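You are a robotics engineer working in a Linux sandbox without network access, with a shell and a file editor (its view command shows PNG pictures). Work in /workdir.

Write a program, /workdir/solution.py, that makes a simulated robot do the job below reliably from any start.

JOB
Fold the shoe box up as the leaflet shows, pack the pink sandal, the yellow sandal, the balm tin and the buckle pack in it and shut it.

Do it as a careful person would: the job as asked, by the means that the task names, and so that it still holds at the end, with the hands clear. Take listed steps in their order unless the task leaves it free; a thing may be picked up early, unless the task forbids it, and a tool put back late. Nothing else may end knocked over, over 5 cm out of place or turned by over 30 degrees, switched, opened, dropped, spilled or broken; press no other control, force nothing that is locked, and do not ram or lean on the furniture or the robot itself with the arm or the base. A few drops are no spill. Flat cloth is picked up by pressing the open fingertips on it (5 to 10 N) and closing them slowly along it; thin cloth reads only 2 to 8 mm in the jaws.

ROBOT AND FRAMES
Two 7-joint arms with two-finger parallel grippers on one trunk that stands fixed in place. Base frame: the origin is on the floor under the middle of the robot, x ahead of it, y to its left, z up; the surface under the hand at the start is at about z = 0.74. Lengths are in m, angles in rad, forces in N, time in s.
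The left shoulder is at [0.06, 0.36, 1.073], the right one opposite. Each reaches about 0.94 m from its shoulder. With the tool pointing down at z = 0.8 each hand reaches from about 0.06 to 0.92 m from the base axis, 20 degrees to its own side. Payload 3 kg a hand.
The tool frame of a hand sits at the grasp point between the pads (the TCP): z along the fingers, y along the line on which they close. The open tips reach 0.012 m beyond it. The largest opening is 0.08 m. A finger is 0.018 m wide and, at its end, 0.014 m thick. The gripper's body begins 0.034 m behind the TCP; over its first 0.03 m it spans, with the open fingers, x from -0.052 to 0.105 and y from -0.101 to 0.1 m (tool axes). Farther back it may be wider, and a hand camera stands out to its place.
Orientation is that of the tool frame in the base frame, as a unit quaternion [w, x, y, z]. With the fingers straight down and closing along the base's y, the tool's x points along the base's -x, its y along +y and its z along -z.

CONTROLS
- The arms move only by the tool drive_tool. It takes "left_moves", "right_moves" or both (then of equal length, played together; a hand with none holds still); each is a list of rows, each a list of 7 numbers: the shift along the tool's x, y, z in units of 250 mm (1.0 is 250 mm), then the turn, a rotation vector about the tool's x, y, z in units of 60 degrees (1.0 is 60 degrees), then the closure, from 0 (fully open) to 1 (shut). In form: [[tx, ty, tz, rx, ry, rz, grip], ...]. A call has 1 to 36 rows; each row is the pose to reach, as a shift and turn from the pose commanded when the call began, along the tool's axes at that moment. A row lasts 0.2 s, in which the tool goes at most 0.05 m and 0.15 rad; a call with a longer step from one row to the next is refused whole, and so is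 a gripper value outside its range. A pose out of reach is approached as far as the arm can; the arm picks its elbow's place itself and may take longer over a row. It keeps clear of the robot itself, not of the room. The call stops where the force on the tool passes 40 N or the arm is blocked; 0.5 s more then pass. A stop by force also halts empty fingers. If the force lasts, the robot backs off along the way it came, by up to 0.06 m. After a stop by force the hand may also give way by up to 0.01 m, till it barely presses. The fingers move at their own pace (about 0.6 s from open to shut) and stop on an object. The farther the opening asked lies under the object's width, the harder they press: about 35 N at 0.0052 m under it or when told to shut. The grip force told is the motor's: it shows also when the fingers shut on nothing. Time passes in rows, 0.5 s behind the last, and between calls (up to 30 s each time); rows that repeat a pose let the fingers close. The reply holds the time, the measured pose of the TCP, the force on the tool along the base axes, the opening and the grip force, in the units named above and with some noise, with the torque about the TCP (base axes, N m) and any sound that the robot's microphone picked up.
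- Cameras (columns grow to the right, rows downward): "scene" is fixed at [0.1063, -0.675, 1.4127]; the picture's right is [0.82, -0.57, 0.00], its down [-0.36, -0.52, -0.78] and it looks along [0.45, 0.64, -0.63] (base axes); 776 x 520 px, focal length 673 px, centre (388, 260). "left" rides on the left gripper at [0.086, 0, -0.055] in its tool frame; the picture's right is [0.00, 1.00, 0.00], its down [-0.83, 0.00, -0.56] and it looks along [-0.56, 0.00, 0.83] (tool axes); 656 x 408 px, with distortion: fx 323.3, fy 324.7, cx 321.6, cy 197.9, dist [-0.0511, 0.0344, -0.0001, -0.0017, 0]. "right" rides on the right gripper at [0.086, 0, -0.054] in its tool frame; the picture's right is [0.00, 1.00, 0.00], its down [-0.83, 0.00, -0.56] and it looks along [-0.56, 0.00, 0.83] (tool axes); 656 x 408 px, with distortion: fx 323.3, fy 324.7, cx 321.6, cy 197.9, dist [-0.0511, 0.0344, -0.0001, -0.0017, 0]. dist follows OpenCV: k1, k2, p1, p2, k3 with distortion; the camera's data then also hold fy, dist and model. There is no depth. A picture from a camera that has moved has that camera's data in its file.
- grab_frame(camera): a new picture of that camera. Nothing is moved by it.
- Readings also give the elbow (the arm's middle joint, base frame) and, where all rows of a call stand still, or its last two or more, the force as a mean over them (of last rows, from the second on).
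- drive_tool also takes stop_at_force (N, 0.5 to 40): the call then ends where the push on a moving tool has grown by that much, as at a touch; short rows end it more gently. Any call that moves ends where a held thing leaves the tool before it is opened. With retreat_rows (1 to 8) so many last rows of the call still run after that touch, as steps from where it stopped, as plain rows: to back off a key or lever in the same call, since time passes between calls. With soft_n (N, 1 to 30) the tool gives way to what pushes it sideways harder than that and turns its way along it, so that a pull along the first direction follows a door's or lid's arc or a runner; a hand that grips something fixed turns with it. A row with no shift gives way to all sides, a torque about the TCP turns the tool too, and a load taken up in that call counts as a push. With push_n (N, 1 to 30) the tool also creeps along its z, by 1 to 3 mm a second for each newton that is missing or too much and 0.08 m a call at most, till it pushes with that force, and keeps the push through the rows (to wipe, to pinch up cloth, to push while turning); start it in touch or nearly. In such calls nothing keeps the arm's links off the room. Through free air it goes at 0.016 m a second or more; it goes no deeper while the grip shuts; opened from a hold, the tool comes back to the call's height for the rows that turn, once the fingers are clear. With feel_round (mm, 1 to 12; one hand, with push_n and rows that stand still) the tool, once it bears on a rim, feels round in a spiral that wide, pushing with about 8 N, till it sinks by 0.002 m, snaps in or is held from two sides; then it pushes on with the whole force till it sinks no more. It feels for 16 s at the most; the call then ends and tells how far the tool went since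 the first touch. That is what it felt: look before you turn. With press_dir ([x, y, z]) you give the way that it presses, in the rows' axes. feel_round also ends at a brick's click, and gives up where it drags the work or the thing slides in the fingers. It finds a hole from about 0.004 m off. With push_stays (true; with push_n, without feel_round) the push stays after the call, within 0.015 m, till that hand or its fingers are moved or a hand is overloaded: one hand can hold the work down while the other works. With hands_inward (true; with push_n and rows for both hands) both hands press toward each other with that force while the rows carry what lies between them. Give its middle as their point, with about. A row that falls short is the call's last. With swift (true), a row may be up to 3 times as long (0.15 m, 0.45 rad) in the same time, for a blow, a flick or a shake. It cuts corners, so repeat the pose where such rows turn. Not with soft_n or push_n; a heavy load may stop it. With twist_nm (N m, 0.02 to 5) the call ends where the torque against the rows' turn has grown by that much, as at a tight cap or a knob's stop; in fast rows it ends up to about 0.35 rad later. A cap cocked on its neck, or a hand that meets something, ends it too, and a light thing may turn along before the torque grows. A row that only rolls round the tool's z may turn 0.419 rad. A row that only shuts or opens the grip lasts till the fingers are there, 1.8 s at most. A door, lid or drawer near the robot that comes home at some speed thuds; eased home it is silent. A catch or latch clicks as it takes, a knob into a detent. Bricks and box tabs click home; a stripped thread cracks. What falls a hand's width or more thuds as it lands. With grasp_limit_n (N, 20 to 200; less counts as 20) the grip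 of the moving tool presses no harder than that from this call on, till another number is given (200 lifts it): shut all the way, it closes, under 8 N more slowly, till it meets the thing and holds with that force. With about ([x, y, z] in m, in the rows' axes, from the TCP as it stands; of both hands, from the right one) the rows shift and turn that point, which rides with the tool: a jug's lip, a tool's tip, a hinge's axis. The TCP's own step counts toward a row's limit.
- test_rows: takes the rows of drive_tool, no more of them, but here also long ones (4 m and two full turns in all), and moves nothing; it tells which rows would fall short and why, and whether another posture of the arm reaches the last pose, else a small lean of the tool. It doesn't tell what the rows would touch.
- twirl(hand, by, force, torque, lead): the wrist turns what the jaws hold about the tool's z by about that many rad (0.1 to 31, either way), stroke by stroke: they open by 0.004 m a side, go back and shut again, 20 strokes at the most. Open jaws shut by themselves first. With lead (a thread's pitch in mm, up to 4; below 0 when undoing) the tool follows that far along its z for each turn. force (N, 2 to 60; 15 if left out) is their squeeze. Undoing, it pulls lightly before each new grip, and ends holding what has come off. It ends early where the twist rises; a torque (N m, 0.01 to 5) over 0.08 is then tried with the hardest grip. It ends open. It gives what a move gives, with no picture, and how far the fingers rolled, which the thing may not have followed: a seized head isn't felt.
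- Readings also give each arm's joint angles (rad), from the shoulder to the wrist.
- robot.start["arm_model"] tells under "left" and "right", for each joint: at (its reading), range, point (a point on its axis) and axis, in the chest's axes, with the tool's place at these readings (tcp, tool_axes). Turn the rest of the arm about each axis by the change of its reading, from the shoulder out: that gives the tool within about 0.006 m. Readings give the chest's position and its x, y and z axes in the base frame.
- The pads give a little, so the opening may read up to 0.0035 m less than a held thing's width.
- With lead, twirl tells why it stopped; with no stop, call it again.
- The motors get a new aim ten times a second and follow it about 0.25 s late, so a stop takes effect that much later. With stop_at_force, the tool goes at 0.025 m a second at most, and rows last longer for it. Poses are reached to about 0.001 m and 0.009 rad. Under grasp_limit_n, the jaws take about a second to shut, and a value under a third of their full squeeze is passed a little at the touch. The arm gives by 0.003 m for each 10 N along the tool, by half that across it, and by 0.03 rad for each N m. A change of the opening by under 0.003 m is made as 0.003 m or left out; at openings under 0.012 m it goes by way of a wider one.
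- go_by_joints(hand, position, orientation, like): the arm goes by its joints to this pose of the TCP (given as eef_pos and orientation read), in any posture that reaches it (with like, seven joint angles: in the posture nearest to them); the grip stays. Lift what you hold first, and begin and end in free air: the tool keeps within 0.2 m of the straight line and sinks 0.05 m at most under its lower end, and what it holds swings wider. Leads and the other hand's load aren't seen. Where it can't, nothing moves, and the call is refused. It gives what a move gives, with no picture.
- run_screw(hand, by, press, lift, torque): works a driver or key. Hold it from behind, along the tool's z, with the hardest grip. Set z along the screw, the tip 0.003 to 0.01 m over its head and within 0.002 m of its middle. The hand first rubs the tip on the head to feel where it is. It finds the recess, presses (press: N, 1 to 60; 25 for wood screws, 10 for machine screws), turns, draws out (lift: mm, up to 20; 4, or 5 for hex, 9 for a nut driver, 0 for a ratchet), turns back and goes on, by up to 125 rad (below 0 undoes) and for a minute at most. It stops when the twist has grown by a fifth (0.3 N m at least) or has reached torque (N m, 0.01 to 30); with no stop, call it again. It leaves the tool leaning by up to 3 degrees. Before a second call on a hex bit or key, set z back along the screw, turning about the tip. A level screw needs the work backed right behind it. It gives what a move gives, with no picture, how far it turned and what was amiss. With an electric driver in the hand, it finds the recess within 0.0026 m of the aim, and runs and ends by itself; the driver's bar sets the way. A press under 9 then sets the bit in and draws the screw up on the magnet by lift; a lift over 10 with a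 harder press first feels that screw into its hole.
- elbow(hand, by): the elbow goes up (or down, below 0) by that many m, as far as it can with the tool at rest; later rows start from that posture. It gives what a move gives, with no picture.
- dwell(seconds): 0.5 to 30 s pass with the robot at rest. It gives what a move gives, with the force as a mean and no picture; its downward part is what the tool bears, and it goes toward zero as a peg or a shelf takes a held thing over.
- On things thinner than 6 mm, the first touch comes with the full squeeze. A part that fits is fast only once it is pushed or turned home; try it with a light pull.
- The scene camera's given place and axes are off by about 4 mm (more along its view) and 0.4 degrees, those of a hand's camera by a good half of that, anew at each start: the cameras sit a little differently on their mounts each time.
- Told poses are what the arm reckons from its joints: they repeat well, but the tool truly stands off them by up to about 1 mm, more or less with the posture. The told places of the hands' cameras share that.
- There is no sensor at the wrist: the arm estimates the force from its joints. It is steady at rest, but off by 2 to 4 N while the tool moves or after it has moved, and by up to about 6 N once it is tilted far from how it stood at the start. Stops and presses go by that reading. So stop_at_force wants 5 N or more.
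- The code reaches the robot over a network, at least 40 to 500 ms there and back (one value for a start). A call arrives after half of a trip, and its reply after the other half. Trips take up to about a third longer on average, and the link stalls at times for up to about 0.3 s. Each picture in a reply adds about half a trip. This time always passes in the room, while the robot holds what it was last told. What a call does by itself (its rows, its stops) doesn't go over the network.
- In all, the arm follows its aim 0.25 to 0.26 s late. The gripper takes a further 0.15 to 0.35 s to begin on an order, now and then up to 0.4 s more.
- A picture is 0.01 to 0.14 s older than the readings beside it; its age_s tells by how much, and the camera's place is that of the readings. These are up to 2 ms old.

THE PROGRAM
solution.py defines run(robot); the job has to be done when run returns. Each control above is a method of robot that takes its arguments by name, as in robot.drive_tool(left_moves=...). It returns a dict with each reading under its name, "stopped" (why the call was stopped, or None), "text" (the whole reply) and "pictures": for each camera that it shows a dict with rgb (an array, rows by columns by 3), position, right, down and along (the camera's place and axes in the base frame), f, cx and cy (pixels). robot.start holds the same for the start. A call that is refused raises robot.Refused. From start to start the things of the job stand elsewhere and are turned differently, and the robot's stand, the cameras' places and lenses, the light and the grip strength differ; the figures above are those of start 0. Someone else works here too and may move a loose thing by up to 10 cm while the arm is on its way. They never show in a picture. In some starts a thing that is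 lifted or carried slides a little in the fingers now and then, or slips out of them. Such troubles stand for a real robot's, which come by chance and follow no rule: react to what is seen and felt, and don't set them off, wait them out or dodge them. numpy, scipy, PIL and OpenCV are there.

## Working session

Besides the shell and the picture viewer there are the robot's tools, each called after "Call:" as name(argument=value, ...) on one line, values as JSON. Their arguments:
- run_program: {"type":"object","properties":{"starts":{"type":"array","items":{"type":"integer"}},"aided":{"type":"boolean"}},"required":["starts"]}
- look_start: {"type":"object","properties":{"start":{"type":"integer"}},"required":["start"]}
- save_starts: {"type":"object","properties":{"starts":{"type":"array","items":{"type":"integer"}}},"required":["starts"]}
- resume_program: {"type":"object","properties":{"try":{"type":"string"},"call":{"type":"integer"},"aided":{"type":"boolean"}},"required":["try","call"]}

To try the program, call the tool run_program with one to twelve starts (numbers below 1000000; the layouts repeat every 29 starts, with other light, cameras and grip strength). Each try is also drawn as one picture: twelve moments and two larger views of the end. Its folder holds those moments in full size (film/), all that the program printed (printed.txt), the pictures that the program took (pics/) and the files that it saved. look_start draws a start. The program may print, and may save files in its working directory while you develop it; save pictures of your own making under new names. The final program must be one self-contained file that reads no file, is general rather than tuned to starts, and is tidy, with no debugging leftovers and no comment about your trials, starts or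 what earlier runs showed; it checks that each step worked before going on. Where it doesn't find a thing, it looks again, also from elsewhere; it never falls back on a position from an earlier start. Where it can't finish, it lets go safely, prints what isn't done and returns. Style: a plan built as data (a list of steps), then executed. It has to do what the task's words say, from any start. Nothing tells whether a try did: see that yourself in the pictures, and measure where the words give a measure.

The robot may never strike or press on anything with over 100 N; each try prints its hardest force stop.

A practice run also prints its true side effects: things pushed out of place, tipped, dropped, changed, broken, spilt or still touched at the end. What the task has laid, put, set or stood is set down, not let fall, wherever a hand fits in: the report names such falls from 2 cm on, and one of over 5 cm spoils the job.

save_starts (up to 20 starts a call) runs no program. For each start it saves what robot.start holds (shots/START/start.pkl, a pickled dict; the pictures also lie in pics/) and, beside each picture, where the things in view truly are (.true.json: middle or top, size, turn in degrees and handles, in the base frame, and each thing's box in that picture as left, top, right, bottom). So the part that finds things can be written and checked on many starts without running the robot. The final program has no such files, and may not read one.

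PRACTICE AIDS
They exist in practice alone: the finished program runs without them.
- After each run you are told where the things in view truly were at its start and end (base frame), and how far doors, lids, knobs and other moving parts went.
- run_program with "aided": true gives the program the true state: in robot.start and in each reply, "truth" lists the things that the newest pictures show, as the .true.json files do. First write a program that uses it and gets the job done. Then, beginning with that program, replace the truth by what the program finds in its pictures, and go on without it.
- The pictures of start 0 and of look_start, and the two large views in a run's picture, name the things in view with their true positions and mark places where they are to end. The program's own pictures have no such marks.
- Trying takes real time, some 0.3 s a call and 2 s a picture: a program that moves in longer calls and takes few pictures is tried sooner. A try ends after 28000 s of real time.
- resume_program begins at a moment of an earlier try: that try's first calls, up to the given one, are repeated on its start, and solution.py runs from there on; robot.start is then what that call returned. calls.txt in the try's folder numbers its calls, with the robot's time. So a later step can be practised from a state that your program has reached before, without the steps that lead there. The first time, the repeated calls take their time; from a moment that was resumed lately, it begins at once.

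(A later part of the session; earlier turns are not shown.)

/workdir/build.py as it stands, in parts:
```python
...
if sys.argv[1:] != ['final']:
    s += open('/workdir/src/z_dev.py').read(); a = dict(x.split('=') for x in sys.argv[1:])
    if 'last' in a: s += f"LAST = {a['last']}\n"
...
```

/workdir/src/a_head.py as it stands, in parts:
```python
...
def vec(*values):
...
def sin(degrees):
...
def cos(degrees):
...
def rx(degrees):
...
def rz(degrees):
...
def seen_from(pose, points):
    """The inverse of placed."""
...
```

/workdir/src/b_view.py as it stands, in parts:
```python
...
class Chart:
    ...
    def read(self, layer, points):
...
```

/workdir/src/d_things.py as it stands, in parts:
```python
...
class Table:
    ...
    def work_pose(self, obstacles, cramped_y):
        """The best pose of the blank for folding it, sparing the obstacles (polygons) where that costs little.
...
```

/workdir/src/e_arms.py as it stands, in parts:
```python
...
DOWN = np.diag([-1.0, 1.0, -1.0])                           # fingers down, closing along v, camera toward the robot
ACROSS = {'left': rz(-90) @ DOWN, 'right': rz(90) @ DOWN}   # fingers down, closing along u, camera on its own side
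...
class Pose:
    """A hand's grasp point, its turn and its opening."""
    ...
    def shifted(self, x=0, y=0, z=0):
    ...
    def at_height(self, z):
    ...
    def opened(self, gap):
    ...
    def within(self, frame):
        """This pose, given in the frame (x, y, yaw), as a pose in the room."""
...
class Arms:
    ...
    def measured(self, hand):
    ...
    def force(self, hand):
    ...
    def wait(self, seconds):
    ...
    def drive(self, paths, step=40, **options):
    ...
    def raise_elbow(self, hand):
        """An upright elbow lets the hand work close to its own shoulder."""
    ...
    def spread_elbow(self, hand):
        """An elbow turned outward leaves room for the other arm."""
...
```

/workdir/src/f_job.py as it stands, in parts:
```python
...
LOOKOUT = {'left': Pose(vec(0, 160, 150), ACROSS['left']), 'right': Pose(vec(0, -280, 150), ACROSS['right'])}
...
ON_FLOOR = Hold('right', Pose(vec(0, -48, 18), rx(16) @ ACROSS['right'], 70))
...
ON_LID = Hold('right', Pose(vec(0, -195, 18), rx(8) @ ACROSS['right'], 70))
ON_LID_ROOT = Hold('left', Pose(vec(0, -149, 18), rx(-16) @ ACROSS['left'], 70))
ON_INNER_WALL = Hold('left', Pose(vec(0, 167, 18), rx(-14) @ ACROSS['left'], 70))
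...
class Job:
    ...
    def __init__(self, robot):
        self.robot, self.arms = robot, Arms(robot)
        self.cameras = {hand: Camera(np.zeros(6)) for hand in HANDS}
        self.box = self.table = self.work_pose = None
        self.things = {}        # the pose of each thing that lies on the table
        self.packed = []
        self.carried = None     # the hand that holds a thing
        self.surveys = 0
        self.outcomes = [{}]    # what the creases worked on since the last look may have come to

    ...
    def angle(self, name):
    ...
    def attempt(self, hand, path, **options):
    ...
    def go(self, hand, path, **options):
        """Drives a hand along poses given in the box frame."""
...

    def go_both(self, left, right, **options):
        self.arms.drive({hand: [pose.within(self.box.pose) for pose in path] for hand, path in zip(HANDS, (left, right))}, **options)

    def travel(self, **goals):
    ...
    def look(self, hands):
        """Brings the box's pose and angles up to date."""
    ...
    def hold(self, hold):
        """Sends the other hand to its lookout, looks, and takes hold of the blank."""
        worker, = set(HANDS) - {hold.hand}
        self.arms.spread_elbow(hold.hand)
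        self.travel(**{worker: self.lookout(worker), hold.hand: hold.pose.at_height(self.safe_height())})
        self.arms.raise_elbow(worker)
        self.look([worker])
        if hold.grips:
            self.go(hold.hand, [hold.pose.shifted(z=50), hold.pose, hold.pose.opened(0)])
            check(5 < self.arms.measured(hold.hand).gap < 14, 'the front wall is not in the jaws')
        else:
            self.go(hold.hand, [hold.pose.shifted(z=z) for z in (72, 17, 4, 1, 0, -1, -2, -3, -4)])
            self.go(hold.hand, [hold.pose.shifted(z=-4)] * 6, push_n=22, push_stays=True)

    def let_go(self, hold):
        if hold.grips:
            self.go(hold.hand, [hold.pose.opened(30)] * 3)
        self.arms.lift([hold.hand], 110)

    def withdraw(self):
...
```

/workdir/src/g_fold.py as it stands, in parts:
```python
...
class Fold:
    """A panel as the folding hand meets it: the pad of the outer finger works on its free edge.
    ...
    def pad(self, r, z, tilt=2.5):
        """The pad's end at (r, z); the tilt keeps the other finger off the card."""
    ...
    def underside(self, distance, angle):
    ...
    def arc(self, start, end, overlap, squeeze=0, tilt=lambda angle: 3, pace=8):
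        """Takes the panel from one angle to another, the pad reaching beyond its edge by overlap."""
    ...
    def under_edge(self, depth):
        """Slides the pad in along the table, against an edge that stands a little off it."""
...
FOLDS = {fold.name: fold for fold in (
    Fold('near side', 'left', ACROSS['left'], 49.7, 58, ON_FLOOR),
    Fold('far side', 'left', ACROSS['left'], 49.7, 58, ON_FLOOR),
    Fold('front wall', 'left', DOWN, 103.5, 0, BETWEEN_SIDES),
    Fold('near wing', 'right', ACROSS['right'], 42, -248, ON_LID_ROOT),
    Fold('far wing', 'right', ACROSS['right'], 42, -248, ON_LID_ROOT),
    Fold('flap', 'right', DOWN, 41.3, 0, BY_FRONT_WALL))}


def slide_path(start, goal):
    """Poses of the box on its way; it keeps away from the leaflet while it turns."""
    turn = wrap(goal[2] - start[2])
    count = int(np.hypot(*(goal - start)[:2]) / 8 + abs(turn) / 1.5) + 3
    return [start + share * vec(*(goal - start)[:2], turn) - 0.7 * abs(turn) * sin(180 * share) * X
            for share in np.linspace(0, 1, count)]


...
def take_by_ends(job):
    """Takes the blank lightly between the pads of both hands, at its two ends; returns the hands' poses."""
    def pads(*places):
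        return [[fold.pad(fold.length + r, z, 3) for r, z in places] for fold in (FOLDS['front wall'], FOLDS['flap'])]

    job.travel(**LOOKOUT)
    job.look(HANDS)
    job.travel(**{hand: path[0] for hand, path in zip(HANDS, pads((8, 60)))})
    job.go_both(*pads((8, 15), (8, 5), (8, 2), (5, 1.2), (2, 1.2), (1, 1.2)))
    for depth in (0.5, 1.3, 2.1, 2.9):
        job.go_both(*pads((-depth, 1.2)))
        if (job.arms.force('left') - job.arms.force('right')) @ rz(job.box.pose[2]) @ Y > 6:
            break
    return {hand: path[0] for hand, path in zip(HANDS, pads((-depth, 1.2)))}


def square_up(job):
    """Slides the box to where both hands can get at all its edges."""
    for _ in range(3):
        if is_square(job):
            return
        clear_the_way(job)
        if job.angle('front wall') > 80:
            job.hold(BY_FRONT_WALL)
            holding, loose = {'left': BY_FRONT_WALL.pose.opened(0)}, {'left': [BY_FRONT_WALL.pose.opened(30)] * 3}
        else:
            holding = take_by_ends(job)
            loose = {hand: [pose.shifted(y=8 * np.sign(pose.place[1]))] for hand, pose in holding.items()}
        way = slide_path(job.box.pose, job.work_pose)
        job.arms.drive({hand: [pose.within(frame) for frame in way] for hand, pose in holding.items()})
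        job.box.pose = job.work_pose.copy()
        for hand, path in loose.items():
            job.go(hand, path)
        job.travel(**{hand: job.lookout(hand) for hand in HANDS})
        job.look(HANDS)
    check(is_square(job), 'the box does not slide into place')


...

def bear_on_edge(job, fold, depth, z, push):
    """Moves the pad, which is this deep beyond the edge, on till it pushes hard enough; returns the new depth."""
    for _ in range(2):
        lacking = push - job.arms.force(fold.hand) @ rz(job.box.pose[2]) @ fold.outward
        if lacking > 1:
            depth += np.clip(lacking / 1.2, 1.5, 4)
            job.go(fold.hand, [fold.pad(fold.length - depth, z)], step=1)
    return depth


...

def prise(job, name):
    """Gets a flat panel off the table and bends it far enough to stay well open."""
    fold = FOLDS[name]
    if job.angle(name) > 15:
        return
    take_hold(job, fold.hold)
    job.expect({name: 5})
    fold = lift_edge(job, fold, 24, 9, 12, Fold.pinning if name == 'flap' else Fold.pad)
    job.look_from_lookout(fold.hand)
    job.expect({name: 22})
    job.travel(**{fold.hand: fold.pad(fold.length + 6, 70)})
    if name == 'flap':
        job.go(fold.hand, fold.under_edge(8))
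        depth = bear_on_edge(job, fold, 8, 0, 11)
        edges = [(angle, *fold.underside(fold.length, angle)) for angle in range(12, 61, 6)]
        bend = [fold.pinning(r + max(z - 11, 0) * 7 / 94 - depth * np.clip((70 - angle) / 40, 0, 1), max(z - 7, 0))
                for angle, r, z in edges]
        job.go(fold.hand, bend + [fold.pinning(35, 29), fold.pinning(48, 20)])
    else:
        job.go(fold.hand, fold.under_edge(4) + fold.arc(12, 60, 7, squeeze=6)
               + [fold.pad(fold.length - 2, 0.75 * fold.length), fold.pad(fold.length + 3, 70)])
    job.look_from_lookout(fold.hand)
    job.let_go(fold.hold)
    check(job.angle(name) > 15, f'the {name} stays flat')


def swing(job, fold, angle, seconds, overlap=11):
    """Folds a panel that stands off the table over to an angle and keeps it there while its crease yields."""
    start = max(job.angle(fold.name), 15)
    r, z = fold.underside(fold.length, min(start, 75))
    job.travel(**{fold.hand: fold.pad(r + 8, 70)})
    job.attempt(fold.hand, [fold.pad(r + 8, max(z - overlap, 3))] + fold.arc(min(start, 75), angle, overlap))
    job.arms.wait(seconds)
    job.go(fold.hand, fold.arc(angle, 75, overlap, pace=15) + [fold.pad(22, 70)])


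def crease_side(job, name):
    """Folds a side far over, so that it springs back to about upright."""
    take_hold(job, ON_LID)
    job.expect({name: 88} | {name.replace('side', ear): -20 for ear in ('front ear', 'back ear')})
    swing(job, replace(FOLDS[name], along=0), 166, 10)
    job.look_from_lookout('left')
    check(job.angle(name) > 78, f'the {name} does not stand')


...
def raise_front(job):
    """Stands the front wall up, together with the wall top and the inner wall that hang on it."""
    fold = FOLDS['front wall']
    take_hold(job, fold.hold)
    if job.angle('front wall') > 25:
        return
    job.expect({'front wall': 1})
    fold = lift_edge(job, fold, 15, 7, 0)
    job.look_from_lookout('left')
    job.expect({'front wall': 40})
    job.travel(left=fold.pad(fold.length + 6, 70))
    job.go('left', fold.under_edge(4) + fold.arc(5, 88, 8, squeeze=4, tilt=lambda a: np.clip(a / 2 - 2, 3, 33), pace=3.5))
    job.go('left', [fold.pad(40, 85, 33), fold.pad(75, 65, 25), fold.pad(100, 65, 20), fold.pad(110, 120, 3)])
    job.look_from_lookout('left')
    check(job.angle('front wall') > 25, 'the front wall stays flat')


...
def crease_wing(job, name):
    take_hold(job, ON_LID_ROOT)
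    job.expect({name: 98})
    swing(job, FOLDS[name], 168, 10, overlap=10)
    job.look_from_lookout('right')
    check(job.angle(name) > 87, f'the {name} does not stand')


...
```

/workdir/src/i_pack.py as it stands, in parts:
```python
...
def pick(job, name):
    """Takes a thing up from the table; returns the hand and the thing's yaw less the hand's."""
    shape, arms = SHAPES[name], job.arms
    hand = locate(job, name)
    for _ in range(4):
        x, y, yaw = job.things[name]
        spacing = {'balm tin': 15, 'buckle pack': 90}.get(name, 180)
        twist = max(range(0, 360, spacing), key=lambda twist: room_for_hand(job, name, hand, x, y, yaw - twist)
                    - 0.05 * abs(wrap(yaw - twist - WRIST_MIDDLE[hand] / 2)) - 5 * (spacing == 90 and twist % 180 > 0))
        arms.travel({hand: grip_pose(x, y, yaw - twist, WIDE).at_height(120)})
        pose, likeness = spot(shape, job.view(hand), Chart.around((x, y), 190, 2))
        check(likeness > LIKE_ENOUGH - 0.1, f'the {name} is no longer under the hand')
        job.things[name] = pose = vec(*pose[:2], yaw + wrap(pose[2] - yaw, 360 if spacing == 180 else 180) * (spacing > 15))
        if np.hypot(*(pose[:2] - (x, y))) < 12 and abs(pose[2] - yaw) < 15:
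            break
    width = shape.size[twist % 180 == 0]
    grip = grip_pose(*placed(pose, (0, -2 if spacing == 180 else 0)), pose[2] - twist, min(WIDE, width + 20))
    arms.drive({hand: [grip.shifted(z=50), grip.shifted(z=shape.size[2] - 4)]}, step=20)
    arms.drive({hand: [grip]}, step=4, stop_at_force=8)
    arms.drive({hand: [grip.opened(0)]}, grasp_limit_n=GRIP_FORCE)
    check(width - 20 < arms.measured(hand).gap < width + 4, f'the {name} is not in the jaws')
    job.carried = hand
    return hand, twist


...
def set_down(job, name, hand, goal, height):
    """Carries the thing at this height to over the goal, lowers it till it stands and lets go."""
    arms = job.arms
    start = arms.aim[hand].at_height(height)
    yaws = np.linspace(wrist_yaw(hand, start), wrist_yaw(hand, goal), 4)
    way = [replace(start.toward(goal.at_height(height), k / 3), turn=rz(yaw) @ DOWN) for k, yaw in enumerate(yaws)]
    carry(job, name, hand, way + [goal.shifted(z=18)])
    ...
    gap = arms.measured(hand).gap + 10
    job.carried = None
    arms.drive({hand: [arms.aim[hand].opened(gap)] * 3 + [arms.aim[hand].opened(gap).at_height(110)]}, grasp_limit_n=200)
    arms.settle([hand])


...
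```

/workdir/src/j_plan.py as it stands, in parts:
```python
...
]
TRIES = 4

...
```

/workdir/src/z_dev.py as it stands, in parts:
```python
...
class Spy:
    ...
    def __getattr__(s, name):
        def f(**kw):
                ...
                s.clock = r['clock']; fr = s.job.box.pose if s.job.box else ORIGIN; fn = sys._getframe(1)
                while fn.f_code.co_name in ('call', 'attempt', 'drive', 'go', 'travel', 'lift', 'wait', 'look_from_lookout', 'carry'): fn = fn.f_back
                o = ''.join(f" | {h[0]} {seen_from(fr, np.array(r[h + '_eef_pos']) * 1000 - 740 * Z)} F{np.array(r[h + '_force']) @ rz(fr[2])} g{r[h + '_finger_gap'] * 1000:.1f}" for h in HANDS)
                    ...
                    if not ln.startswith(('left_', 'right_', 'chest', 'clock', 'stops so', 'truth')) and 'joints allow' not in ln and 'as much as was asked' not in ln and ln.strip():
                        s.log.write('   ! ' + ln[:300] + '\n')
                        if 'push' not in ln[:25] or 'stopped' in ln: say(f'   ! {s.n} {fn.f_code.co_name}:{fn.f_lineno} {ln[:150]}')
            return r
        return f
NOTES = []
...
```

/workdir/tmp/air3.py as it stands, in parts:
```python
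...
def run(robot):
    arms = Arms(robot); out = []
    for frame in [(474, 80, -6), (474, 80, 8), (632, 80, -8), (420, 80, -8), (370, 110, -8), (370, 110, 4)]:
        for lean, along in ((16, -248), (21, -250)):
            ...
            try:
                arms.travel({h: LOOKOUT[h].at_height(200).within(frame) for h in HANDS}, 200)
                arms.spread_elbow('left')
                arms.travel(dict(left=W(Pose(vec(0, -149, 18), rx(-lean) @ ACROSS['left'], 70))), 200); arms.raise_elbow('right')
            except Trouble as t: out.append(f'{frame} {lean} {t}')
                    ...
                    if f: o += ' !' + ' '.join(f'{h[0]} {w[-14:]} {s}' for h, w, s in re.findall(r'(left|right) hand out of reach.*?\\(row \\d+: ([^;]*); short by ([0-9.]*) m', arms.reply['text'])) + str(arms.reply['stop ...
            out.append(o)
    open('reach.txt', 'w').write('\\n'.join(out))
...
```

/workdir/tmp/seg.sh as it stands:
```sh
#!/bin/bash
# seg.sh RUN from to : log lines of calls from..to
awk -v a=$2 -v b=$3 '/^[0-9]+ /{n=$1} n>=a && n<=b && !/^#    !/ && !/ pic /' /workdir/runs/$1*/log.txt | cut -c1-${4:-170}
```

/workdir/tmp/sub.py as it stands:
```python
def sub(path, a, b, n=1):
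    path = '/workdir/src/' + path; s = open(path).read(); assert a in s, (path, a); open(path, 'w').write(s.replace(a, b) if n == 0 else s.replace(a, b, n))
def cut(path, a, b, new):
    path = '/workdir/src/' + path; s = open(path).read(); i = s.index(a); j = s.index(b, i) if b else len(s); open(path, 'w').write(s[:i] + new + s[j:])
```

Call:
run_program(starts=[13])

```text
start 13: the program ran to its end; ended at 239 s after 113 calls; force stops 0; side effects: none; picture: runs/078_start13/film.png
truly, at the start (base frame, m): shoe box middle [0.667, 0.134, 0.741], turned 167.0 degrees; pink sandal middle [0.505, 0.386, 0.76], turned -158.0 degrees; shoe box inside top [0.666, 0.132, 0.743], turned 167.0 degrees; yellow sandal middle [0.644, -0.375, 0.76], turned -31.0 degrees; balm tin middle [0.67, 0.388, 0.75], turned 43.0 degrees; buckle pack middle [0.773, -0.283, 0.751], turned 179.0 degrees; shoe box right front ear middle [0.563, 0.267, 0.741], turned to -0.0 degrees (shut 90.0, open 0.0); shoe box right side middle [0.539, 0.163, 0.741], turned to 0.0 degrees (shut 90.0, open 0.0); shoe box lid flap middle [0.6, -0.163, 0.741], turned to 0.0 degrees (shut 90.0, open 0.0); shoe box right lid wing middle [0.502, -0.045, 0.741], turned to 0.0 degrees (shut 90.0, open 0.0); shoe box right back ear middle [0.516, 0.06, 0.741], turned to 0.0 degrees (shut 90.0, open 0.0); shoe box front wall middle [0.69, 0.237, 0.741], turned to -0.0 degrees (shut 90.0, open 0.0); shoe box wall top middle [0.696, 0.265, 0.741], turned to -0.0 degrees (shut 90.0, open 0.0); shoe box lid middle [0.621, -0.068, 0.741], turned to 0.0 degrees (shut 90.0, open 0.0); shoe box inner wall middle [0.702, 0.291, 0.741], turned to -0.0 degrees (shut 90.0, open 0.0); shoe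 box back wall middle [0.643, 0.03, 0.741], turned to -0.0 degrees (shut 90.0, open 0.0)
truly, at the end (base frame, m): shoe box middle [0.667, 0.134, 0.741], turned 167.0 degrees; pink sandal middle [0.505, 0.386, 0.76], turned -158.0 degrees; shoe box inside top [0.666, 0.132, 0.743], turned 167.0 degrees; yellow sandal middle [0.644, -0.375, 0.76], turned -31.0 degrees; balm tin middle [0.67, 0.388, 0.75], turned 43.0 degrees; buckle pack middle [0.773, -0.283, 0.751], turned 179.0 degrees; shoe box right lid wing middle [0.502, -0.045, 0.741], turned to 0.0 degrees (shut 90.0, open 0.0); shoe box right back ear middle [0.516, 0.06, 0.741], turned to 0.0 degrees (shut 90.0, open 0.0); shoe box lid flap middle [0.6, -0.163, 0.741], turned to 0.0 degrees (shut 90.0, open 0.0); shoe box lid middle [0.621, -0.068, 0.741], turned to 0.0 degrees (shut 90.0, open 0.0); shoe box right side middle [0.539, 0.163, 0.741], turned to 0.0 degrees (shut 90.0, open 0.0); shoe box back wall middle [0.643, 0.03, 0.741], turned to -0.0 degrees (shut 90.0, open 0.0); shoe box left lid wing middle [0.738, -0.098, 0.741], turned to 0.0 degrees (shut 90.0, open 0.0); shoe box left back ear middle [0.771, 0.002, 0.741], turned to 0.0 degrees (shut 90.0, open 0.0); shoe box right front ear middle [0.563, 0.267, 0.741], turned to -0.0 degrees (shut 90.0, open 0.0); shoe box front wall middle [0.69, 0.237, 0.741], turned to -0.0 degrees (shut 90.0, open 0.0)
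truly, parts that move: shoe box right front ear turns from 90 (shut) to 0 (open) degrees: -0 at the start, -0 to -0 on the way, -0 at the end; shoe box right side turns from 90 (shut) to 0 (open) degrees: 0 at the start, 0 to 0 on the way, 0 at the end; shoe box lid flap turns from 90 (shut) to 0 (open) degrees: 0 at the start, 0 to 0 on the way, 0 at the end; shoe box right lid wing turns from 90 (shut) to 0 (open) degrees: 0 at the start, 0 to 0 on the way, 0 at the end; shoe box right back ear turns from 90 (shut) to 0 (open) degrees: 0 at the start, 0 to 0 on the way, 0 at the end; shoe box front wall turns from 90 (shut) to 0 (open) degrees: -0 at the start, -0 to -0 on the way, -0 at the end; shoe box wall top turns from 90 (shut) to 0 (open) degrees: -0 at the start, -0 to -0 on the way, -0 at the end; shoe box lid turns from 90 (shut) to 0 (open) degrees: 0 at the start, 0 to 0 on the way, 0 at the end
```

```bash
cd /workdir; cat $(ls -dt runs/*/ | head -1)reach.txt
```

```text
(474, 80, -6) 16: | 191 14 | 190 12 | 190 -7 | 191 8 | 190 9 | 190 6
(474, 80, -6) 21: | 192 23 | 193 23 | 192 -18 | 192 24 | 193 22 | 193 16
(474, 80, 8) 16: | 169 26 | 169 29 | 169 -3 | 169 41 | 169 39 | 169 35
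(474, 80, 8) 21: | 165 33 | 166 38 | 166 -4 | 166 49 | 166 46 | 166 42
(632, 80, -8) 16: | 162 42 | 162 43 | 162 27 | 162 47 | 162 48 | 162 44
(632, 80, -8) 21: | 168 43 | 168 46 | 168 29 | 168 50 | 168 52 | 168 47
(420, 80, -8) 16: | 160 -214 | 160 -209 | 159 -213 | 160 100 | 159 80 | 159 57
(420, 80, -8) 21: | 159 -212 | 159 -207 | 159 -213 | 159 100 | 158 79 | 159 56
(370, 110, -8) 16: | 128 -254 | 128 -249 | 128 -246 | 128 90 | 127 67 | 128 12
(370, 110, -8) 21: | 127 -225 | 127 -217 | 127 -224 | 127 86 | 127 64 | 127 11
(370, 110, 4) 16: | 106 -228 | 106 -226 | 106 -224 | 106 94 | 106 77 | 106 58
(370, 110, 4) 21: | 97 -213 | 97 -211 | 97 -212 | 97 102 | 97 85 | 97 67
```

```bash
cd /workdir; python - <<'E'
s = open('tmp/air3.py').read()
s = s.replace("[(474, 80, -6), (474, 80, 8), (632, 80, -8), (420, 80, -8), (370, 110, -8), (370, 110, 4)]", "[(474, 80, -6), (474, 80, -6), (532, 80, -8)]")
s = s.replace("                arms.spread_elbow('left')\n", "                arms.spread_elbow('right'); arms.travel(dict(right=W(ON_LID.pose)), 200); arms.raise_elbow('left'); arms.travel(dict(left=W(Pose(vec(0, 70, 20), DOWN))), 200); arms.travel(dict(left=W(LOOKOUT['left'])), 200)\n                arms.spread_elbow('left')\n")
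s = s.replace("arms.travel(dict(left=W(Pose(vec(0, -149, 18), rx(-lean) @ ACROSS['left'], 70))), 200)", "arms.travel(dict(right=W(LOOKOUT['right']), left=W(Pose(vec(0, -149, 18), rx(-lean) @ ACROSS['left'], 70))), 200)")
s = s.replace("            out.append(o)", "            out.append(o + str(np.round(arms.reply['left_joint angles'], 1)) + str(np.round(arms.reply['right_joint angles'], 1)))")
open('tmp/air3.py', 'w').write(s)
E
python tmp/air3.py
```

```text
(no output)
```

Call:
resume_program(try="078_start13", call=1)

```text
start 13: the program ran to its end; ended at 288 s after 122 calls; force stops 0; side effects: none; picture: runs/079_start13/film.png
truly, at the start (base frame, m): shoe box middle [0.667, 0.134, 0.741], turned 167.0 degrees; pink sandal middle [0.505, 0.386, 0.76], turned -158.0 degrees; shoe box inside top [0.666, 0.132, 0.743], turned 167.0 degrees; yellow sandal middle [0.644, -0.375, 0.76], turned -31.0 degrees; balm tin middle [0.67, 0.388, 0.75], turned 43.0 degrees; buckle pack middle [0.773, -0.283, 0.751], turned 179.0 degrees; shoe box right front ear middle [0.563, 0.267, 0.741], turned to -0.0 degrees (shut 90.0, open 0.0); shoe box right side middle [0.539, 0.163, 0.741], turned to 0.0 degrees (shut 90.0, open 0.0); shoe box lid flap middle [0.6, -0.163, 0.741], turned to 0.0 degrees (shut 90.0, open 0.0); shoe box right lid wing middle [0.502, -0.045, 0.741], turned to 0.0 degrees (shut 90.0, open 0.0); shoe box right back ear middle [0.516, 0.06, 0.741], turned to 0.0 degrees (shut 90.0, open 0.0); shoe box front wall middle [0.69, 0.237, 0.741], turned to -0.0 degrees (shut 90.0, open 0.0); shoe box wall top middle [0.696, 0.265, 0.741], turned to -0.0 degrees (shut 90.0, open 0.0); shoe box lid middle [0.621, -0.068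, 0.741], turned to 0.0 degrees (shut 90.0, open 0.0); shoe box inner wall middle [0.702, 0.291, 0.741], turned to -0.0 degrees (shut 90.0, open 0.0); shoe box back wall middle [0.643, 0.03, 0.741], turned to -0.0 degrees (shut 90.0, open 0.0)
truly, at the end (base frame, m): shoe box middle [0.667, 0.134, 0.741], turned 167.0 degrees; pink sandal middle [0.505, 0.386, 0.76], turned -158.0 degrees; shoe box inside top [0.666, 0.132, 0.743], turned 167.0 degrees; balm tin middle [0.67, 0.388, 0.75], turned 43.0 degrees; buckle pack middle [0.773, -0.283, 0.751], turned 179.0 degrees; shoe box right lid wing middle [0.502, -0.045, 0.741], turned to 0.0 degrees (shut 90.0, open 0.0); shoe box lid middle [0.621, -0.068, 0.741], turned to 0.0 degrees (shut 90.0, open 0.0); shoe box lid flap middle [0.6, -0.163, 0.741], turned to 0.0 degrees (shut 90.0, open 0.0); shoe box right back ear middle [0.516, 0.06, 0.741], turned to 0.0 degrees (shut 90.0, open 0.0); shoe box back wall middle [0.643, 0.03, 0.741], turned to -0.0 degrees (shut 90.0, open 0.0); shoe box left lid wing middle [0.738, -0.098, 0.741], turned to 0.0 degrees (shut 90.0, open 0.0); shoe box right side middle [0.539, 0.163, 0.741], turned to 0.0 degrees (shut 90.0, open 0.0); shoe box left back ear middle [0.771, 0.002, 0.741], turned to 0.0 degrees (shut 90.0, open 0.0); shoe box left side middle [0.795, 0.105, 0.741], turned to 0.0 degrees (shut 90.0, open 0.0); shoe box right front ear middle [0.563, 0.267, 0.741], turned to -0.0 degrees (shut 90.0, open 0.0); shoe box front wall middle [0.69, 0.237, 0.741], turned to -0.0 degrees (shut 90.0, open 0.0)
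truly, parts that move: shoe box right front ear turns from 90 (shut) to 0 (open) degrees: -0 at the start, -0 to -0 on the way, -0 at the end; shoe box right side turns from 90 (shut) to 0 (open) degrees: 0 at the start, 0 to 0 on the way, 0 at the end; shoe box lid flap turns from 90 (shut) to 0 (open) degrees: 0 at the start, 0 to 0 on the way, 0 at the end; shoe box right lid wing turns from 90 (shut) to 0 (open) degrees: 0 at the start, 0 to 0 on the way, 0 at the end; shoe box right back ear turns from 90 (shut) to 0 (open) degrees: 0 at the start, 0 to 0 on the way, 0 at the end; shoe box front wall turns from 90 (shut) to 0 (open) degrees: -0 at the start, -0 to -0 on the way, -0 at the end; shoe box wall top turns from 90 (shut) to 0 (open) degrees: -0 at the start, -0 to -0 on the way, -0 at the end; shoe box lid turns from 90 (shut) to 0 (open) degrees: 0 at the start, 0 to 0 on the way, 0 at the end
```

```bash
cd /workdir; cat $(ls -dt runs/*/ | head -1)reach.txt
```

```text
(474, 80, -6) 16: | 191 -40 | 190 -63 | 190 60 | 191 138 | 190 126 | 190 119[-0.2  0.9  0.9  2.1 -1.   0.5 -0.3][-0.7  0.5  1.   2.3 -0.6  0.7 -0.7]
(474, 80, -6) 21: | 195 -55 | 195 -73 | 195 82 | 195 123 | 195 115 | 195 104[-0.3  0.9  0.9  2.1 -1.   0.4 -0.3][-0.6  0.4  1.   2.3 -0.5  0.7 -0.7]
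(474, 80, -6) 16: | 191 -40 | 191 -64 | 191 59 | 191 137 | 191 125 | 191 118[-0.2  0.9  1.   2.1 -1.   0.5 -0.3][-0.7  0.4  1.   2.3 -0.6  0.7 -0.7]
(474, 80, -6) 21: | 197 -54 | 197 -73 | 197 80 | 197 124 | 197 116 | 197 105[-0.3  0.9  0.9  2.1 -1.   0.4 -0.3][-0.6  0.4  1.   2.3 -0.5  0.7 -0.7]
(532, 80, -8) 16: | 194 -82 | 195 -97 | 194 24 | 194 143 | 195 137 | 194 132[-0.3  1.   1.   2.  -1.   0.6 -0.4][-0.6  0.6  1.   2.1 -0.6  0.8 -0.7]
(532, 80, -8) 21: | 200 -85 | 199 -99 | 199 35 | 200 128 | 200 122 | 200 117[-0.3  1.   1.   2.  -1.   0.5 -0.5][-0.6  0.5  0.9  2.2 -0.6  0.8 -0.7]
```

```bash
cd /workdir; tail -14 runs/074_start21/log.txt | cut -c1-200; tmp/seg.sh 074_start2 318 365 160 | grep -v -E "hold:|spread|withdraw"
```

```text
347 690s lock_tabs:1159 | l [-0.3 87.8 21.3] F[0.6 6.9 1.5] g2.9 | r [-0.6 -195.3 15.9] F[1.4 -5. 21.5] g69.7
348 692s lock_tabs:1159 | l [-0.3 85.3 22.3] F[-1.4 5.8 0.8] g2.9 | r [-0.5 -195.4 15.9] F[1.5 -5. 21.7] g69.7
349 693s lock_tabs:1159 | l [-0.3 83.4 22.5] F[-0.9 6.3 3.5] g3.0 | r [-0.6 -195.3 15.9] F[1.7 -5.2 21.7] g69.7
350 695s lock_tabs:1162 | l [-0.1 77.9 76.5] F[0.7 0.5 0.1] g30.0 | r [-0.6 -195.3 15.9] F[1.9 -5.4 21.2] g69.7
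351 696s lock_tabs:1164 | l [0.1 73.1 67.7] F[-0.9 -1.1 0.7] g0.0 | r [-0.6 -195.3 15.9] F[-0.3 -2.6 20.7] g69.7
352 698s lock_tabs:1165 | l [0. 71. 52.7] F[-1. -5.8 9. ] g0.0 | r [-0.6 -195.3 16. ] F[-0.3 -2.2 20.4] g69.7
353 699s lock_tabs:1167 | l [-0.3 74.2 106.9] F[0.2 -0.4 -1. ] g0.0 | r [-0.6 -195.2 15.9] F[0.7 -2.8 19.7] g69.7
354 702s lock_tabs:1167 | l [0.1 159.2 150.7] F[0.3 0.1 -0.1] g80.0 | r [-0.6 -195.2 15.9] F[-0.1 -3. 20.9] g69.7
355 pic 52 left
#    355 look52 d[-1.7  3.7] -3.0 err [-0.6 36.7] -1.4 TILT 6 fw=91(21) wt=85(56) iw=95(58) bw=0(-28) lid=0(21) fs=80 fbe=77(88)
# >> press its tabs into the slots: the tabs have not clicked home
356 705s withdraw:862 | l [-6.2 155.4 150.6] F[-0.2 0. -1.3] g80.0 | r [11.4 -198.3 105. ] F[-0.2 1.8 -0.2] g69.7
357 706s withdraw:864 | l [0.3 158.9 150.7] F[0.1 0.3 0.3] g80.0 | r [0.6 -279.3 149.9] F[-0.3 1.6 1.3] g77.7
# FAILED
#    319 look55 d[0.1 0.4] -0.0 err [ 0.3 -1.6] 0.2
321 686s lift_edge:1022 | l [0.4 77.7 29.6] F[0.7 0.8 -0.4] g9.6 | r [0.1 -290.5 83.5] F[1.2 0.8 -1. ] g80.1
322 688s lift_edge:1023 | l [0.4 77.7 29.6] F[-0. -1.1 -1. ] g9.6 | r [0.3 -291. 14.8] F[-1.4 0.9 6.7] g80.1
323 692s lift_edge:1026 | l [0.8 81.1 29.6] F[-1.3 8.2 -0.1] g9.6 | r [0.2 -281.7 14.5] F[1.6 -12. 2.2] g80.1
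324 693s lift_edge:1029 | l [1.1 83.9 29.8] F[-0.2 14.1 1.1] g9.6 | r [-0.3 -274.9 24.2] F[2.3 -14.7 1.3] g80.1
325 695s lift_edge:1031 | l [0.6 78.1 29.6] F[-0.6 -0.2 -1.9] g9.6 | r [-0.5 -291.4 16.9] F[1.1 1. -2.5] g80.1
326 697s prise:1043 | l [0.7 77.7 29.5] F[0.7 -0. -0.9] g9.6 | r [-0.2 -292.1 109.7] F[0.5 1.1 -0.9] g80.1
327 700s prise:1043 | l [0.7 77.8 29.6] F[1.3 0.2 -0.8] g9.6 | r [1. -279.7 150. ] F[0. 1.3 -0.4] g80.1
#    328 look56 d[ 0.1 -2.2] 0.1 err [-0.6 -1.7] 0.3 fla=3(3)
329 704s prise:1044 | l [0.5 79.8 29.6] F[0.8 -0.5 0.5] g9.6 | r [0.2 -291.5 85.4] F[0.9 1.4 -1.4] g80.1
330 707s prise:1046 | l [0.7 82.8 29.5] F[-0.5 7.8 0. ] g9.6 | r [0.2 -280. 15.3] F[2. -6.9 0.5] g80.1
331 709s bear_on_edge:1012 | l [0.8 84.3 29.3] F[0.2 8.7 1. ] g9.6 | r [0.2 -278.5 15.1] F[2. -10.1 0.7] g80.1
332 712s prise:1051 | l [0.2 80.4 29.6] F[0.7 1.8 0.8] g9.6 | r [-0.5 -288.8 26.1] F[1.3 2. -0.7] g80.1
333 713s prise:1055 | l [0.2 80.2 29.6] F[0.2 0.3 -0.9] g9.6 | r [0.1 -290.2 110.5] F[2.7 0.4 -0.3] g80.1
334 717s prise:1055 | l [0.1 80.3 29.6] F[-0.8 0.4 -1. ] g9.6 | r [1. -279.6 149.8] F[1.7 0.6 -1.2] g80.1
#    335 look57 d[-0.2  0.5] -0.0 err [ 0.2 -1.2] 0.3 fla=8(8)
336 719s let_go:849 | l [0.3 78. 29.7] F[-1.5 0.1 -0.6] g30.6 | r [1.1 -280.1 149.8] F[1.7 0.6 -1.2] g80.1
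337 720s let_go:850 | l [0.3 78.5 109.4] F[-0.1 0. -0.8] g30.6 | r [1.2 -280. 149.7] F[1.9 2. -0.1] g80.1
# >> prise up the flap: the flap stays flat
#    340 look58 d[ 0.1 -0.7] -0.0 err [ 0.3 -1.9] 0.3
342 733s lift_edge:1022 | l [0.4 77.5 29.9] F[1. 1.9 -0.2] g9.6 | r [0.4 -291.1 83.2] F[0.2 0.5 0. ] g80.1
343 736s lift_edge:1023 | l [0.3 77.5 29.9] F[0.1 1.2 -2. ] g9.6 | r [-0.1 -291.1 14.7] F[-2.1 1.4 7.5] g79.8
344 739s lift_edge:1026 | l [0.5 81.6 29.6] F[1. 8.4 -0.7] g9.6 | r [0.5 -280.8 14.7] F[0.7 -11.6 4.9] g80.1
345 741s lift_edge:1029 | l [0.6 82.9 29.7] F[0.6 11. -0.9] g9.3 | r [-0.2 -273.9 24. ] F[0.8 -11.8 0.7] g80.1
346 743s lift_edge:1031 | l [0.1 77.7 29.8] F[0.6 -0. -0.4] g9.6 | r [-0.1 -290.8 16.9] F[2. 1.1 -0.5] g80.1
347 744s prise:1043 | l [0.2 77.9 29.6] F[1.3 0.1 -1.6] g9.6 | r [0.6 -291.3 110.4] F[1. 0.7 -0.3] g80.1
348 748s prise:1043 | l [0.1 77.9 29.7] F[-0.3 -0.4 -0.5] g9.6 | r [0.7 -280. 150.3] F[2.8 1. -1.5] g80.1
#    349 look59 d[-0.4 -1.8] -0.0 err [-0.1 -1.7] 0.3 fla=11(12)
350 752s prise:1044 | l [0.2 79.6 29.8] F[0.3 -0.3 -0.2] g9.6 | r [-0.1 -291.5 85.6] F[0.8 -0. 0.8] g80.1
351 755s prise:1046 | l [0.9 82.1 29.7] F[-0.1 6.6 0.5] g9.6 | r [0.1 -280.1 15.3] F[1.5 -6.8 0. ] g80.1
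352 756s bear_on_edge:1012 | l [1. 83.7 29.6] F[-1.9 9.6 -0.4] g9.6 | r [0.4 -278.2 15.5] F[1.8 -9.9 0.9] g80.1
353 758s bear_on_edge:1012 | l [1.3 84.2 29.5] F[-1.6 11. -0.9] g9.6 | r [0.6 -277.6 15.7] F[1.9 -11.3 1.3] g80.1
354 760s prise:1051 | l [0.4 79.9 29.7] F[1.5 0.9 -0.4] g9.6 | r [-0.1 -289.6 26.1] F[0.4 1.8 0.1] g80.1
355 762s prise:1055 | l [0.5 79.7 29.6] F[1.5 0.9 -0.8] g9.6 | r [-0.1 -290.1 109.9] F[0.7 0.9 0.8] g80.1
356 765s prise:1055 | l [0.4 79.8 29.7] F[-0.5 1.1 0.1] g9.6 | r [1.1 -280. 149.8] F[2. 1.3 -0.7] g80.1
#    357 look60 d[-0.1 -0.1] 0.0 err [-0.2 -1.8] 0.3 fla=18(18)
358 767s let_go:849 | l [0.1 78.1 29.8] F[0.8 0.9 -1.1] g30.6 | r [1. -279.9 149.8] F[1.8 1. -0.8] g80.1
359 768s let_go:850 | l [0.1 78.1 109. ] F[1.1 -0. -2.2] g30.6 | r [1.3 -279.8 149.6] F[0.9 0.6 -1.5] g80.1
# 21 @359 768s fold the flap
#    361 look61 d[-0.7 -1.6] 0.0 err [ 0.1 -1.4] 0.3
363 776s swing:1064 | l [0. 77.8 29.6] F[-0.3 -0.2 -1.3] g9.6 | r [0.8 -291.2 83.8] F[1. 2.9 -0.8] g80.1
364 779s swing:1065 | l [0.2 79.7 29.6] F[-1.4 4. 0.3] g9.6 | r [2. -242.8 47. ] F[0.8 -4. -0.8] g80.1
365 782s swing:1066 | l [0.2 79.5 29.6] F[-0.7 3.2 -0.5] g9.6 | r [1.9 -242.6 46.9] F[1. -3.3 -0.6] g80.1
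320 657s lock_tabs:1151 | l [0.4 68.2 90.8] F[-0.3 -0.3 0.7] g70.7 | r [-0.4 -194.9 15.9] F[1. -4.1 21. ] g69.7
321 660s lock_tabs:1152 | l [-0.3 67.8 20.5] F[0.5 8.1 3. ] g41.0 | r [-0.4 -194.9 15.9] F[0.8 -4.3 21.2] g69.7
322 661s lock_tabs:1155 | l [-0.5 75.2 20.8] F[-0.9 4.6 1.7] g24.7 | r [-0.5 -194.9 15.9] F[0.8 -4.9 21.5] g69.7
323 662s lock_tabs:1155 | l [-0.4 79.5 22.4] F[-2. 9.6 7.7] g3.0 | r [-0.4 -195. 15.9] F[1.1 -4.8 21.3] g69.7
324 663s lock_tabs:1159 | l [0.1 84. 22. ] F[-0.7 4.7 3.6] g3.0 | r [-0.4 -195. 15.9] F[1. -5.1 21.3] g69.7
325 664s lock_tabs:1159 | l [-0.1 85.6 21.5] F[-0.6 4.5 3.8] g2.9 | r [-0.4 -195. 15.9] F[0.9 -4.5 21.3] g69.7
326 665s lock_tabs:1159 | l [0.1 86.6 21.2] F[-0.4 7.5 1. ] g2.9 | r [-0.4 -195. 15.9] F[1. -4.8 21.4] g69.7
327 666s lock_tabs:1159 | l [-0.2 87.7 21. ] F[0.6 5.4 2. ] g2.9 | r [-0.5 -195.2 15.9] F[0.9 -5. 21.7] g69.7
328 667s lock_tabs:1159 | l [-0.4 85.8 21.6] F[-0.8 5.9 4.2] g2.9 | r [-0.5 -195.2 15.9] F[1.1 -4.5 21.4] g69.7
329 669s lock_tabs:1159 | l [-0.2 83.6 22. ] F[0.1 4.6 3.4] g2.9 | r [-0.5 -195.2 15.9] F[1. -4.7 21.6] g69.7
330 670s lock_tabs:1159 | l [-0.3 86. 21.5] F[0.6 6.7 1.2] g2.9 | r [-0.5 -195.2 15.9] F[0.9 -4.9 21.4] g69.7
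331 671s lock_tabs:1159 | l [-0.3 87.6 20.8] F[-0.1 5.9 1.7] g2.9 | r [-0.5 -195.2 15.9] F[1. -5.2 22. ] g69.7
332 672s lock_tabs:1159 | l [0. 85.2 21.7] F[-0.6 6. 0.6] g3.0 | r [-0.5 -195.2 15.9] F[1. -5.1 21.6] g69.7
333 673s lock_tabs:1159 | l [-0.2 83.6 22. ] F[-2.9 5. 4.7] g2.9 | r [-0.5 -195.2 15.9] F[1.2 -4.8 21.4] g69.7
334 675s lock_tabs:1159 | l [-0.2 85.9 21.8] F[0. 7. 0.9] g2.9 | r [-0.5 -195.2 15.9] F[1. -5.2 21.6] g69.7
335 676s lock_tabs:1159 | l [-0.1 88.2 21.1] F[0.1 7.1 0.1] g2.9 | r [-0.5 -195.2 15.9] F[0.9 -5.6 21.3] g69.7
336 677s lock_tabs:1159 | l [-0.1 85.4 21.9] F[-0.6 6.9 4.1] g2.9 | r [-0.5 -195.2 15.9] F[1.4 -5.2 21.4] g69.7
337 678s lock_tabs:1159 | l [-0.1 83.7 22.2] F[-2.2 3.8 2.4] g2.9 | r [-0.5 -195.2 15.9] F[1.2 -5.1 21.5] g69.7
338 679s lock_tabs:1159 | l [-0.3 86.2 21.9] F[-1.5 5.8 2.9] g2.9 | r [-0.5 -195.2 15.9] F[1.2 -5.2 21.6] g69.7
339 681s lock_tabs:1159 | l [-0.4 88.1 21. ] F[0.9 5.9 -0.5] g2.9 | r [-0.5 -195.2 15.9] F[1.2 -5.3 21.8] g69.7
340 682s lock_tabs:1159 | l [-0. 85.1 22.1] F[-1.9 6.5 -0.3] g2.9 | r [-0.5 -195.2 15.9] F[1.1 -4.8 21.5] g69.7
341 683s lock_tabs:1159 | l [-0.1 83.4 22.3] F[-1.6 7.7 3.7] g2.9 | r [-0.5 -195.2 15.9] F[1.3 -5.3 21.6] g69.7
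342 684s lock_tabs:1159 | l [-0. 85.8 22.2] F[-0.5 5.1 1.1] g2.9 | r [-0.5 -195.2 15.9] F[1.2 -5.5 21.5] g69.7
343 686s lock_tabs:1159 | l [-0.2 87.5 21.1] F[0.3 6.5 0.8] g2.9 | r [-0.6 -195.3 15.9] F[1.6 -5. 21.5] g69.7
344 687s lock_tabs:1159 | l [-0.1 85.3 22.3] F[-2.6 5.1 0.7] g2.9 | r [-0.6 -195.3 15.9] F[1.9 -4.8 21.9] g69.7
345 688s lock_tabs:1159 | l [-0.4 83.7 22.2] F[-1. 4.1 3.8] g2.9 | r [-0.6 -195.3 15.9] F[1.8 -4.3 21.5] g69.7
346 689s lock_tabs:1159 | l [-0.3 85.7 22.1] F[-0.1 6.3 1.7] g2.9 | r [-0.6 -195.3 15.9] F[1.6 -5.2 21.8] g69.7
347 690s lock_tabs:1159 | l [-0.3 87.8 21.3] F[0.6 6.9 1.5] g2.9 | r [-0.6 -195.3 15.9] F[1.4 -5. 21.5] g69.7
348 692s lock_tabs:1159 | l [-0.3 85.3 22.3] F[-1.4 5.8 0.8] g2.9 | r [-0.5 -195.4 15.9] F[1.5 -5. 21.7] g69.7
349 693s lock_tabs:1159 | l [-0.3 83.4 22.5] F[-0.9 6.3 3.5] g3.0 | r [-0.6 -195.3 15.9] F[1.7 -5.2 21.7] g69.7
350 695s lock_tabs:1162 | l [-0.1 77.9 76.5] F[0.7 0.5 0.1] g30.0 | r [-0.6 -195.3 15.9] F[1.9 -5.4 21.2] g69.7
351 696s lock_tabs:1164 | l [0.1 73.1 67.7] F[-0.9 -1.1 0.7] g0.0 | r [-0.6 -195.3 15.9] F[-0.3 -2.6 20.7] g69.7
352 698s lock_tabs:1165 | l [0. 71. 52.7] F[-1. -5.8 9. ] g0.0 | r [-0.6 -195.3 16. ] F[-0.3 -2.2 20.4] g69.7
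353 699s lock_tabs:1167 | l [-0.3 74.2 106.9] F[0.2 -0.4 -1. ] g0.0 | r [-0.6 -195.2 15.9] F[0.7 -2.8 19.7] g69.7
354 702s lock_tabs:1167 | l [0.1 159.2 150.7] F[0.3 0.1 -0.1] g80.0 | r [-0.6 -195.2 15.9] F[-0.1 -3. 20.9] g69.7
#    355 look52 d[-1.7  3.7] -3.0 err [-0.6 36.7] -1.4 TILT 6 fw=91(21) wt=85(56) iw=95(58) bw=0(-28) lid=0(21) fs=80 fbe=77(88)
# >> press its tabs into the slots: the tabs have not clicked home
# FAILED
# 0 @0 0s find the blank and the things
```

```bash
cd /workdir/tmp && python - <<'E'
from sub import *
f = 'f_job.py'
sub(f, "        self.carried = None     # the hand that holds a thing\n", "        self.carried = None     # the hand that holds a thing\n        self.holding = None     # the hold last taken on the blank\n")
sub(f, "    def go_both(self", '''    def work(self, hand, path, **options):
        """As go, for strokes against the holding hand; a jolt stops both hands, and both then take up their work again."""
        for _ in range(2):
            if not self.attempt(hand, path, **options):
                return
            self.press()
            reached = seen_from(self.box.pose, self.arms.aim[hand].place)
            path = path[np.argmin([np.linalg.norm(pose.place - reached) for pose in path]):]
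        self.go(hand, path, **options)

    def go_both(self''')
sub(f, "        self.look([worker])\n", "        self.look([worker])\n        self.holding = hold\n")
sub(f, """            self.go(hold.hand, [hold.pose.shifted(z=z) for z in (72, 17, 4, 1, 0, -1, -2, -3, -4)])
            self.go(hold.hand, [hold.pose.shifted(z=-4)] * 6, push_n=22, push_stays=True)
""", """            self.go(hold.hand, [hold.pose.shifted(z=z) for z in (72, 17, 4, 1, 0, -1, -2, -3, -4)])
            self.press()

    def press(self):
        hand = self.holding.hand
        if not self.holding.grips:
            self.arms.drive({hand: [self.arms.aim[hand]] * 6}, push_n=22, push_stays=True)
""")
sub(f, "vec(0, -149, 18), rx(-16)", "vec(0, -149, 18.4), rx(-20)")
g = 'g_fold.py'
sub(g, "42, -248,", "42, -250,", 0)
cut(g, "def bear_on_edge", "def prise(job", '''def edge_push(job, fold):
    return job.arms.force(fold.hand) @ rz(job.box.pose[2]) @ fold.outward


def bear_on_edge(job, fold, depth, z, push):
    """Moves the pad, which is this deep beyond the edge, on till it pushes hard enough; returns the new depth."""
    for _ in range(3):
        lacking = push - edge_push(job, fold)
        if lacking > 1:
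            depth += np.clip(lacking / 1.5, 1.5, 3)
            job.work(fold.hand, [fold.pad(fold.length - depth, z)], step=1)
    return depth


def lift_edge(job, fold, angle, pad=Fold.pad):
    """Presses the pad against the edge of a flat panel, so that friction lifts it, and lets it down again.

    The crease keeps a little of the bend, enough for the pad to get a good hold of the edge afterwards.  Returns
    the fold with the table's height as it was felt."""
    length, hand, depth = fold.length, fold.hand, 7
    job.travel(**{hand: fold.pad(length + 6, 70)})
    job.go(hand, [fold.pad(length + 6, z) for z in (15, 6, 3, 2, 1, 0, -1, -2, -2)])
    felt = job.arms.measured(hand)
    fold = replace(fold, table_z=float(np.clip((felt.place + felt.turn @ fold.pad_end)[2], -2, 2)))
    job.work(hand, [fold.pad(length + r, -0.8 - 0.7 * np.clip(-r / 5, 0, 1)) for r in (5, *range(3, -depth - 1, -1))])
    depth = bear_on_edge(job, fold, depth, -1.5, EDGE_PUSH - 1)
    for z in (0, 1.5, 3, 5, 8):
        depth += np.clip(0.7 + (EDGE_PUSH - edge_push(job, fold)) / 2.5, 0, 2)
        job.work(hand, [pad(fold, np.sqrt(length ** 2 - z ** 2) - depth, z)])
    angles = np.linspace(np.degrees(8 / length), angle, int(length * sin(angle) / 5))[1:]
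    job.work(hand, [pad(fold, length * cos(a) - depth - 0.5, length * sin(a)) for a in angles])
    job.go(hand, [pad(fold, length * cos(a) - 0.8 * depth, length * sin(a)) for a in np.linspace(angle, 4, 5)[1:]]
           + [pad(fold, length + r, length * sin(4)) for r in (-depth / 3, 7)])
    return fold


''')
sub(g, "def slide_path(", "EDGE_PUSH = 13      # N; with less the pad slips off the edge, with more the blank slides away\n\n\ndef slide_path(")
sub(g, "ACROSS['left'], 49.7, 58, ON_FLOOR),\n    Fold('far", "ACROSS['left'], 49.7, 58, ON_FLOOR),\n    Fold('far")
sub(g, "BY_FRONT_WALL))}\n\n\nEDGE", "BY_FRONT_WALL))}\nEDGE")
sub(g, "lift_edge(job, fold, 24, 9, 12, Fold", "lift_edge(job, fold, 24, Fold")
sub(g, "lift_edge(job, fold, 15, 7, 0)", "lift_edge(job, fold, 15)")
sub(g, "        job.go(fold.hand, fold.under_edge(8))", "        job.work(fold.hand, fold.under_edge(8))")
sub(g, """        job.go(fold.hand, fold.under_edge(4) + fold.arc(12, 60, 7, squeeze=6)
               + [""", """        job.work(fold.hand, fold.under_edge(4) + fold.arc(12, 60, 7, squeeze=6)
                 + [""")
sub(g, "job.go('left', fold.under_edge(4) + fold.arc(5, 88", "job.work('left', fold.under_edge(4) + fold.arc(5, 88")
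cut(g, "def swing(", "def crease_side", '''def swing(job, fold, angle, seconds, overlap=11):
    """Folds a panel that stands off the table over to an angle and keeps it there while its crease yields."""
    start, brisk = np.clip(job.angle(fold.name), 15, 75), min(angle, 138)
    r, z = fold.underside(fold.length, start)
    job.travel(**{fold.hand: fold.pad(r + 8, 70)})
    job.work(fold.hand, [fold.pad(r + 8, max(z - overlap, 3))] + fold.arc(start, brisk, overlap))
    for pose in fold.arc(brisk, angle, overlap, pace=6)[1:] if angle > brisk else []:
        job.work(fold.hand, [pose])
        if job.arms.force(fold.hand)[2] > 18:
            job.arms.wait(2)
    job.arms.wait(seconds)
    job.go(fold.hand, fold.arc(angle, 75, overlap, pace=15) + [fold.pad(22, 70)])


''')
sub(g, "along=0), 166, 10)", "along=0), 166, 7)")
sub(g, "168, 10, overlap=10", "168, 8, overlap=10")
sub(g, "(5, 1.2), (2, 1.2), (1, 1.2)))", "(5, 1.5), (2, 1.5), (1, 1.5)))")
sub(g, "pads((-depth, 1.2))", "pads((-depth, 1.5))", 0)
sub(g, """        job.arms.drive({hand: [pose.within(frame) for frame in way] for hand, pose in holding.items()})
        job.box.pose = job.work_pose.copy()
""", """        job.arms.attempt({hand: [pose.within(frame) for frame in way] for hand, pose in holding.items()})
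        job.box.pose = min(way, key=lambda frame: np.linalg.norm(holding['left'].within(frame).place - job.arms.aim['left'].place))
""")
sub(g, "    for _ in range(3):\n        if is_square", "    for _ in range(4):\n        if is_square")
p = 'i_pack.py'
sub(p, """    arms.drive({hand: [arms.aim[hand].opened(gap)] * 3 + [arms.aim[hand].opened(gap).at_height(110)]}, grasp_limit_n=200)
""", """    arms.attempt({hand: [arms.aim[hand].opened(gap)] * 3})
    arms.drive({hand: [arms.aim[hand].opened(gap).at_height(110)]}, grasp_limit_n=200)
""")
sub('j_plan.py', "TRIES = 4", "TRIES = 6")
sub('z_dev.py', "                        s.log.write('   ! ' + ln[:300] + '\\n')", "                        s.log.write('   ! ' + ln[:300] + '\\n')\n                        if 'meet' in ln: s.log.write(f\"   ! {r['left_joint angles']} {r['right_joint angles']} {r['left_elbow']} {r['right_elbow']}\\n\")")
sub('z_dev.py', "'look_from_lookout', 'carry')", "'look_from_lookout', 'carry', 'work', 'go_both')")
E
cd /workdir; ./build.py
```

```text
(no output)
```

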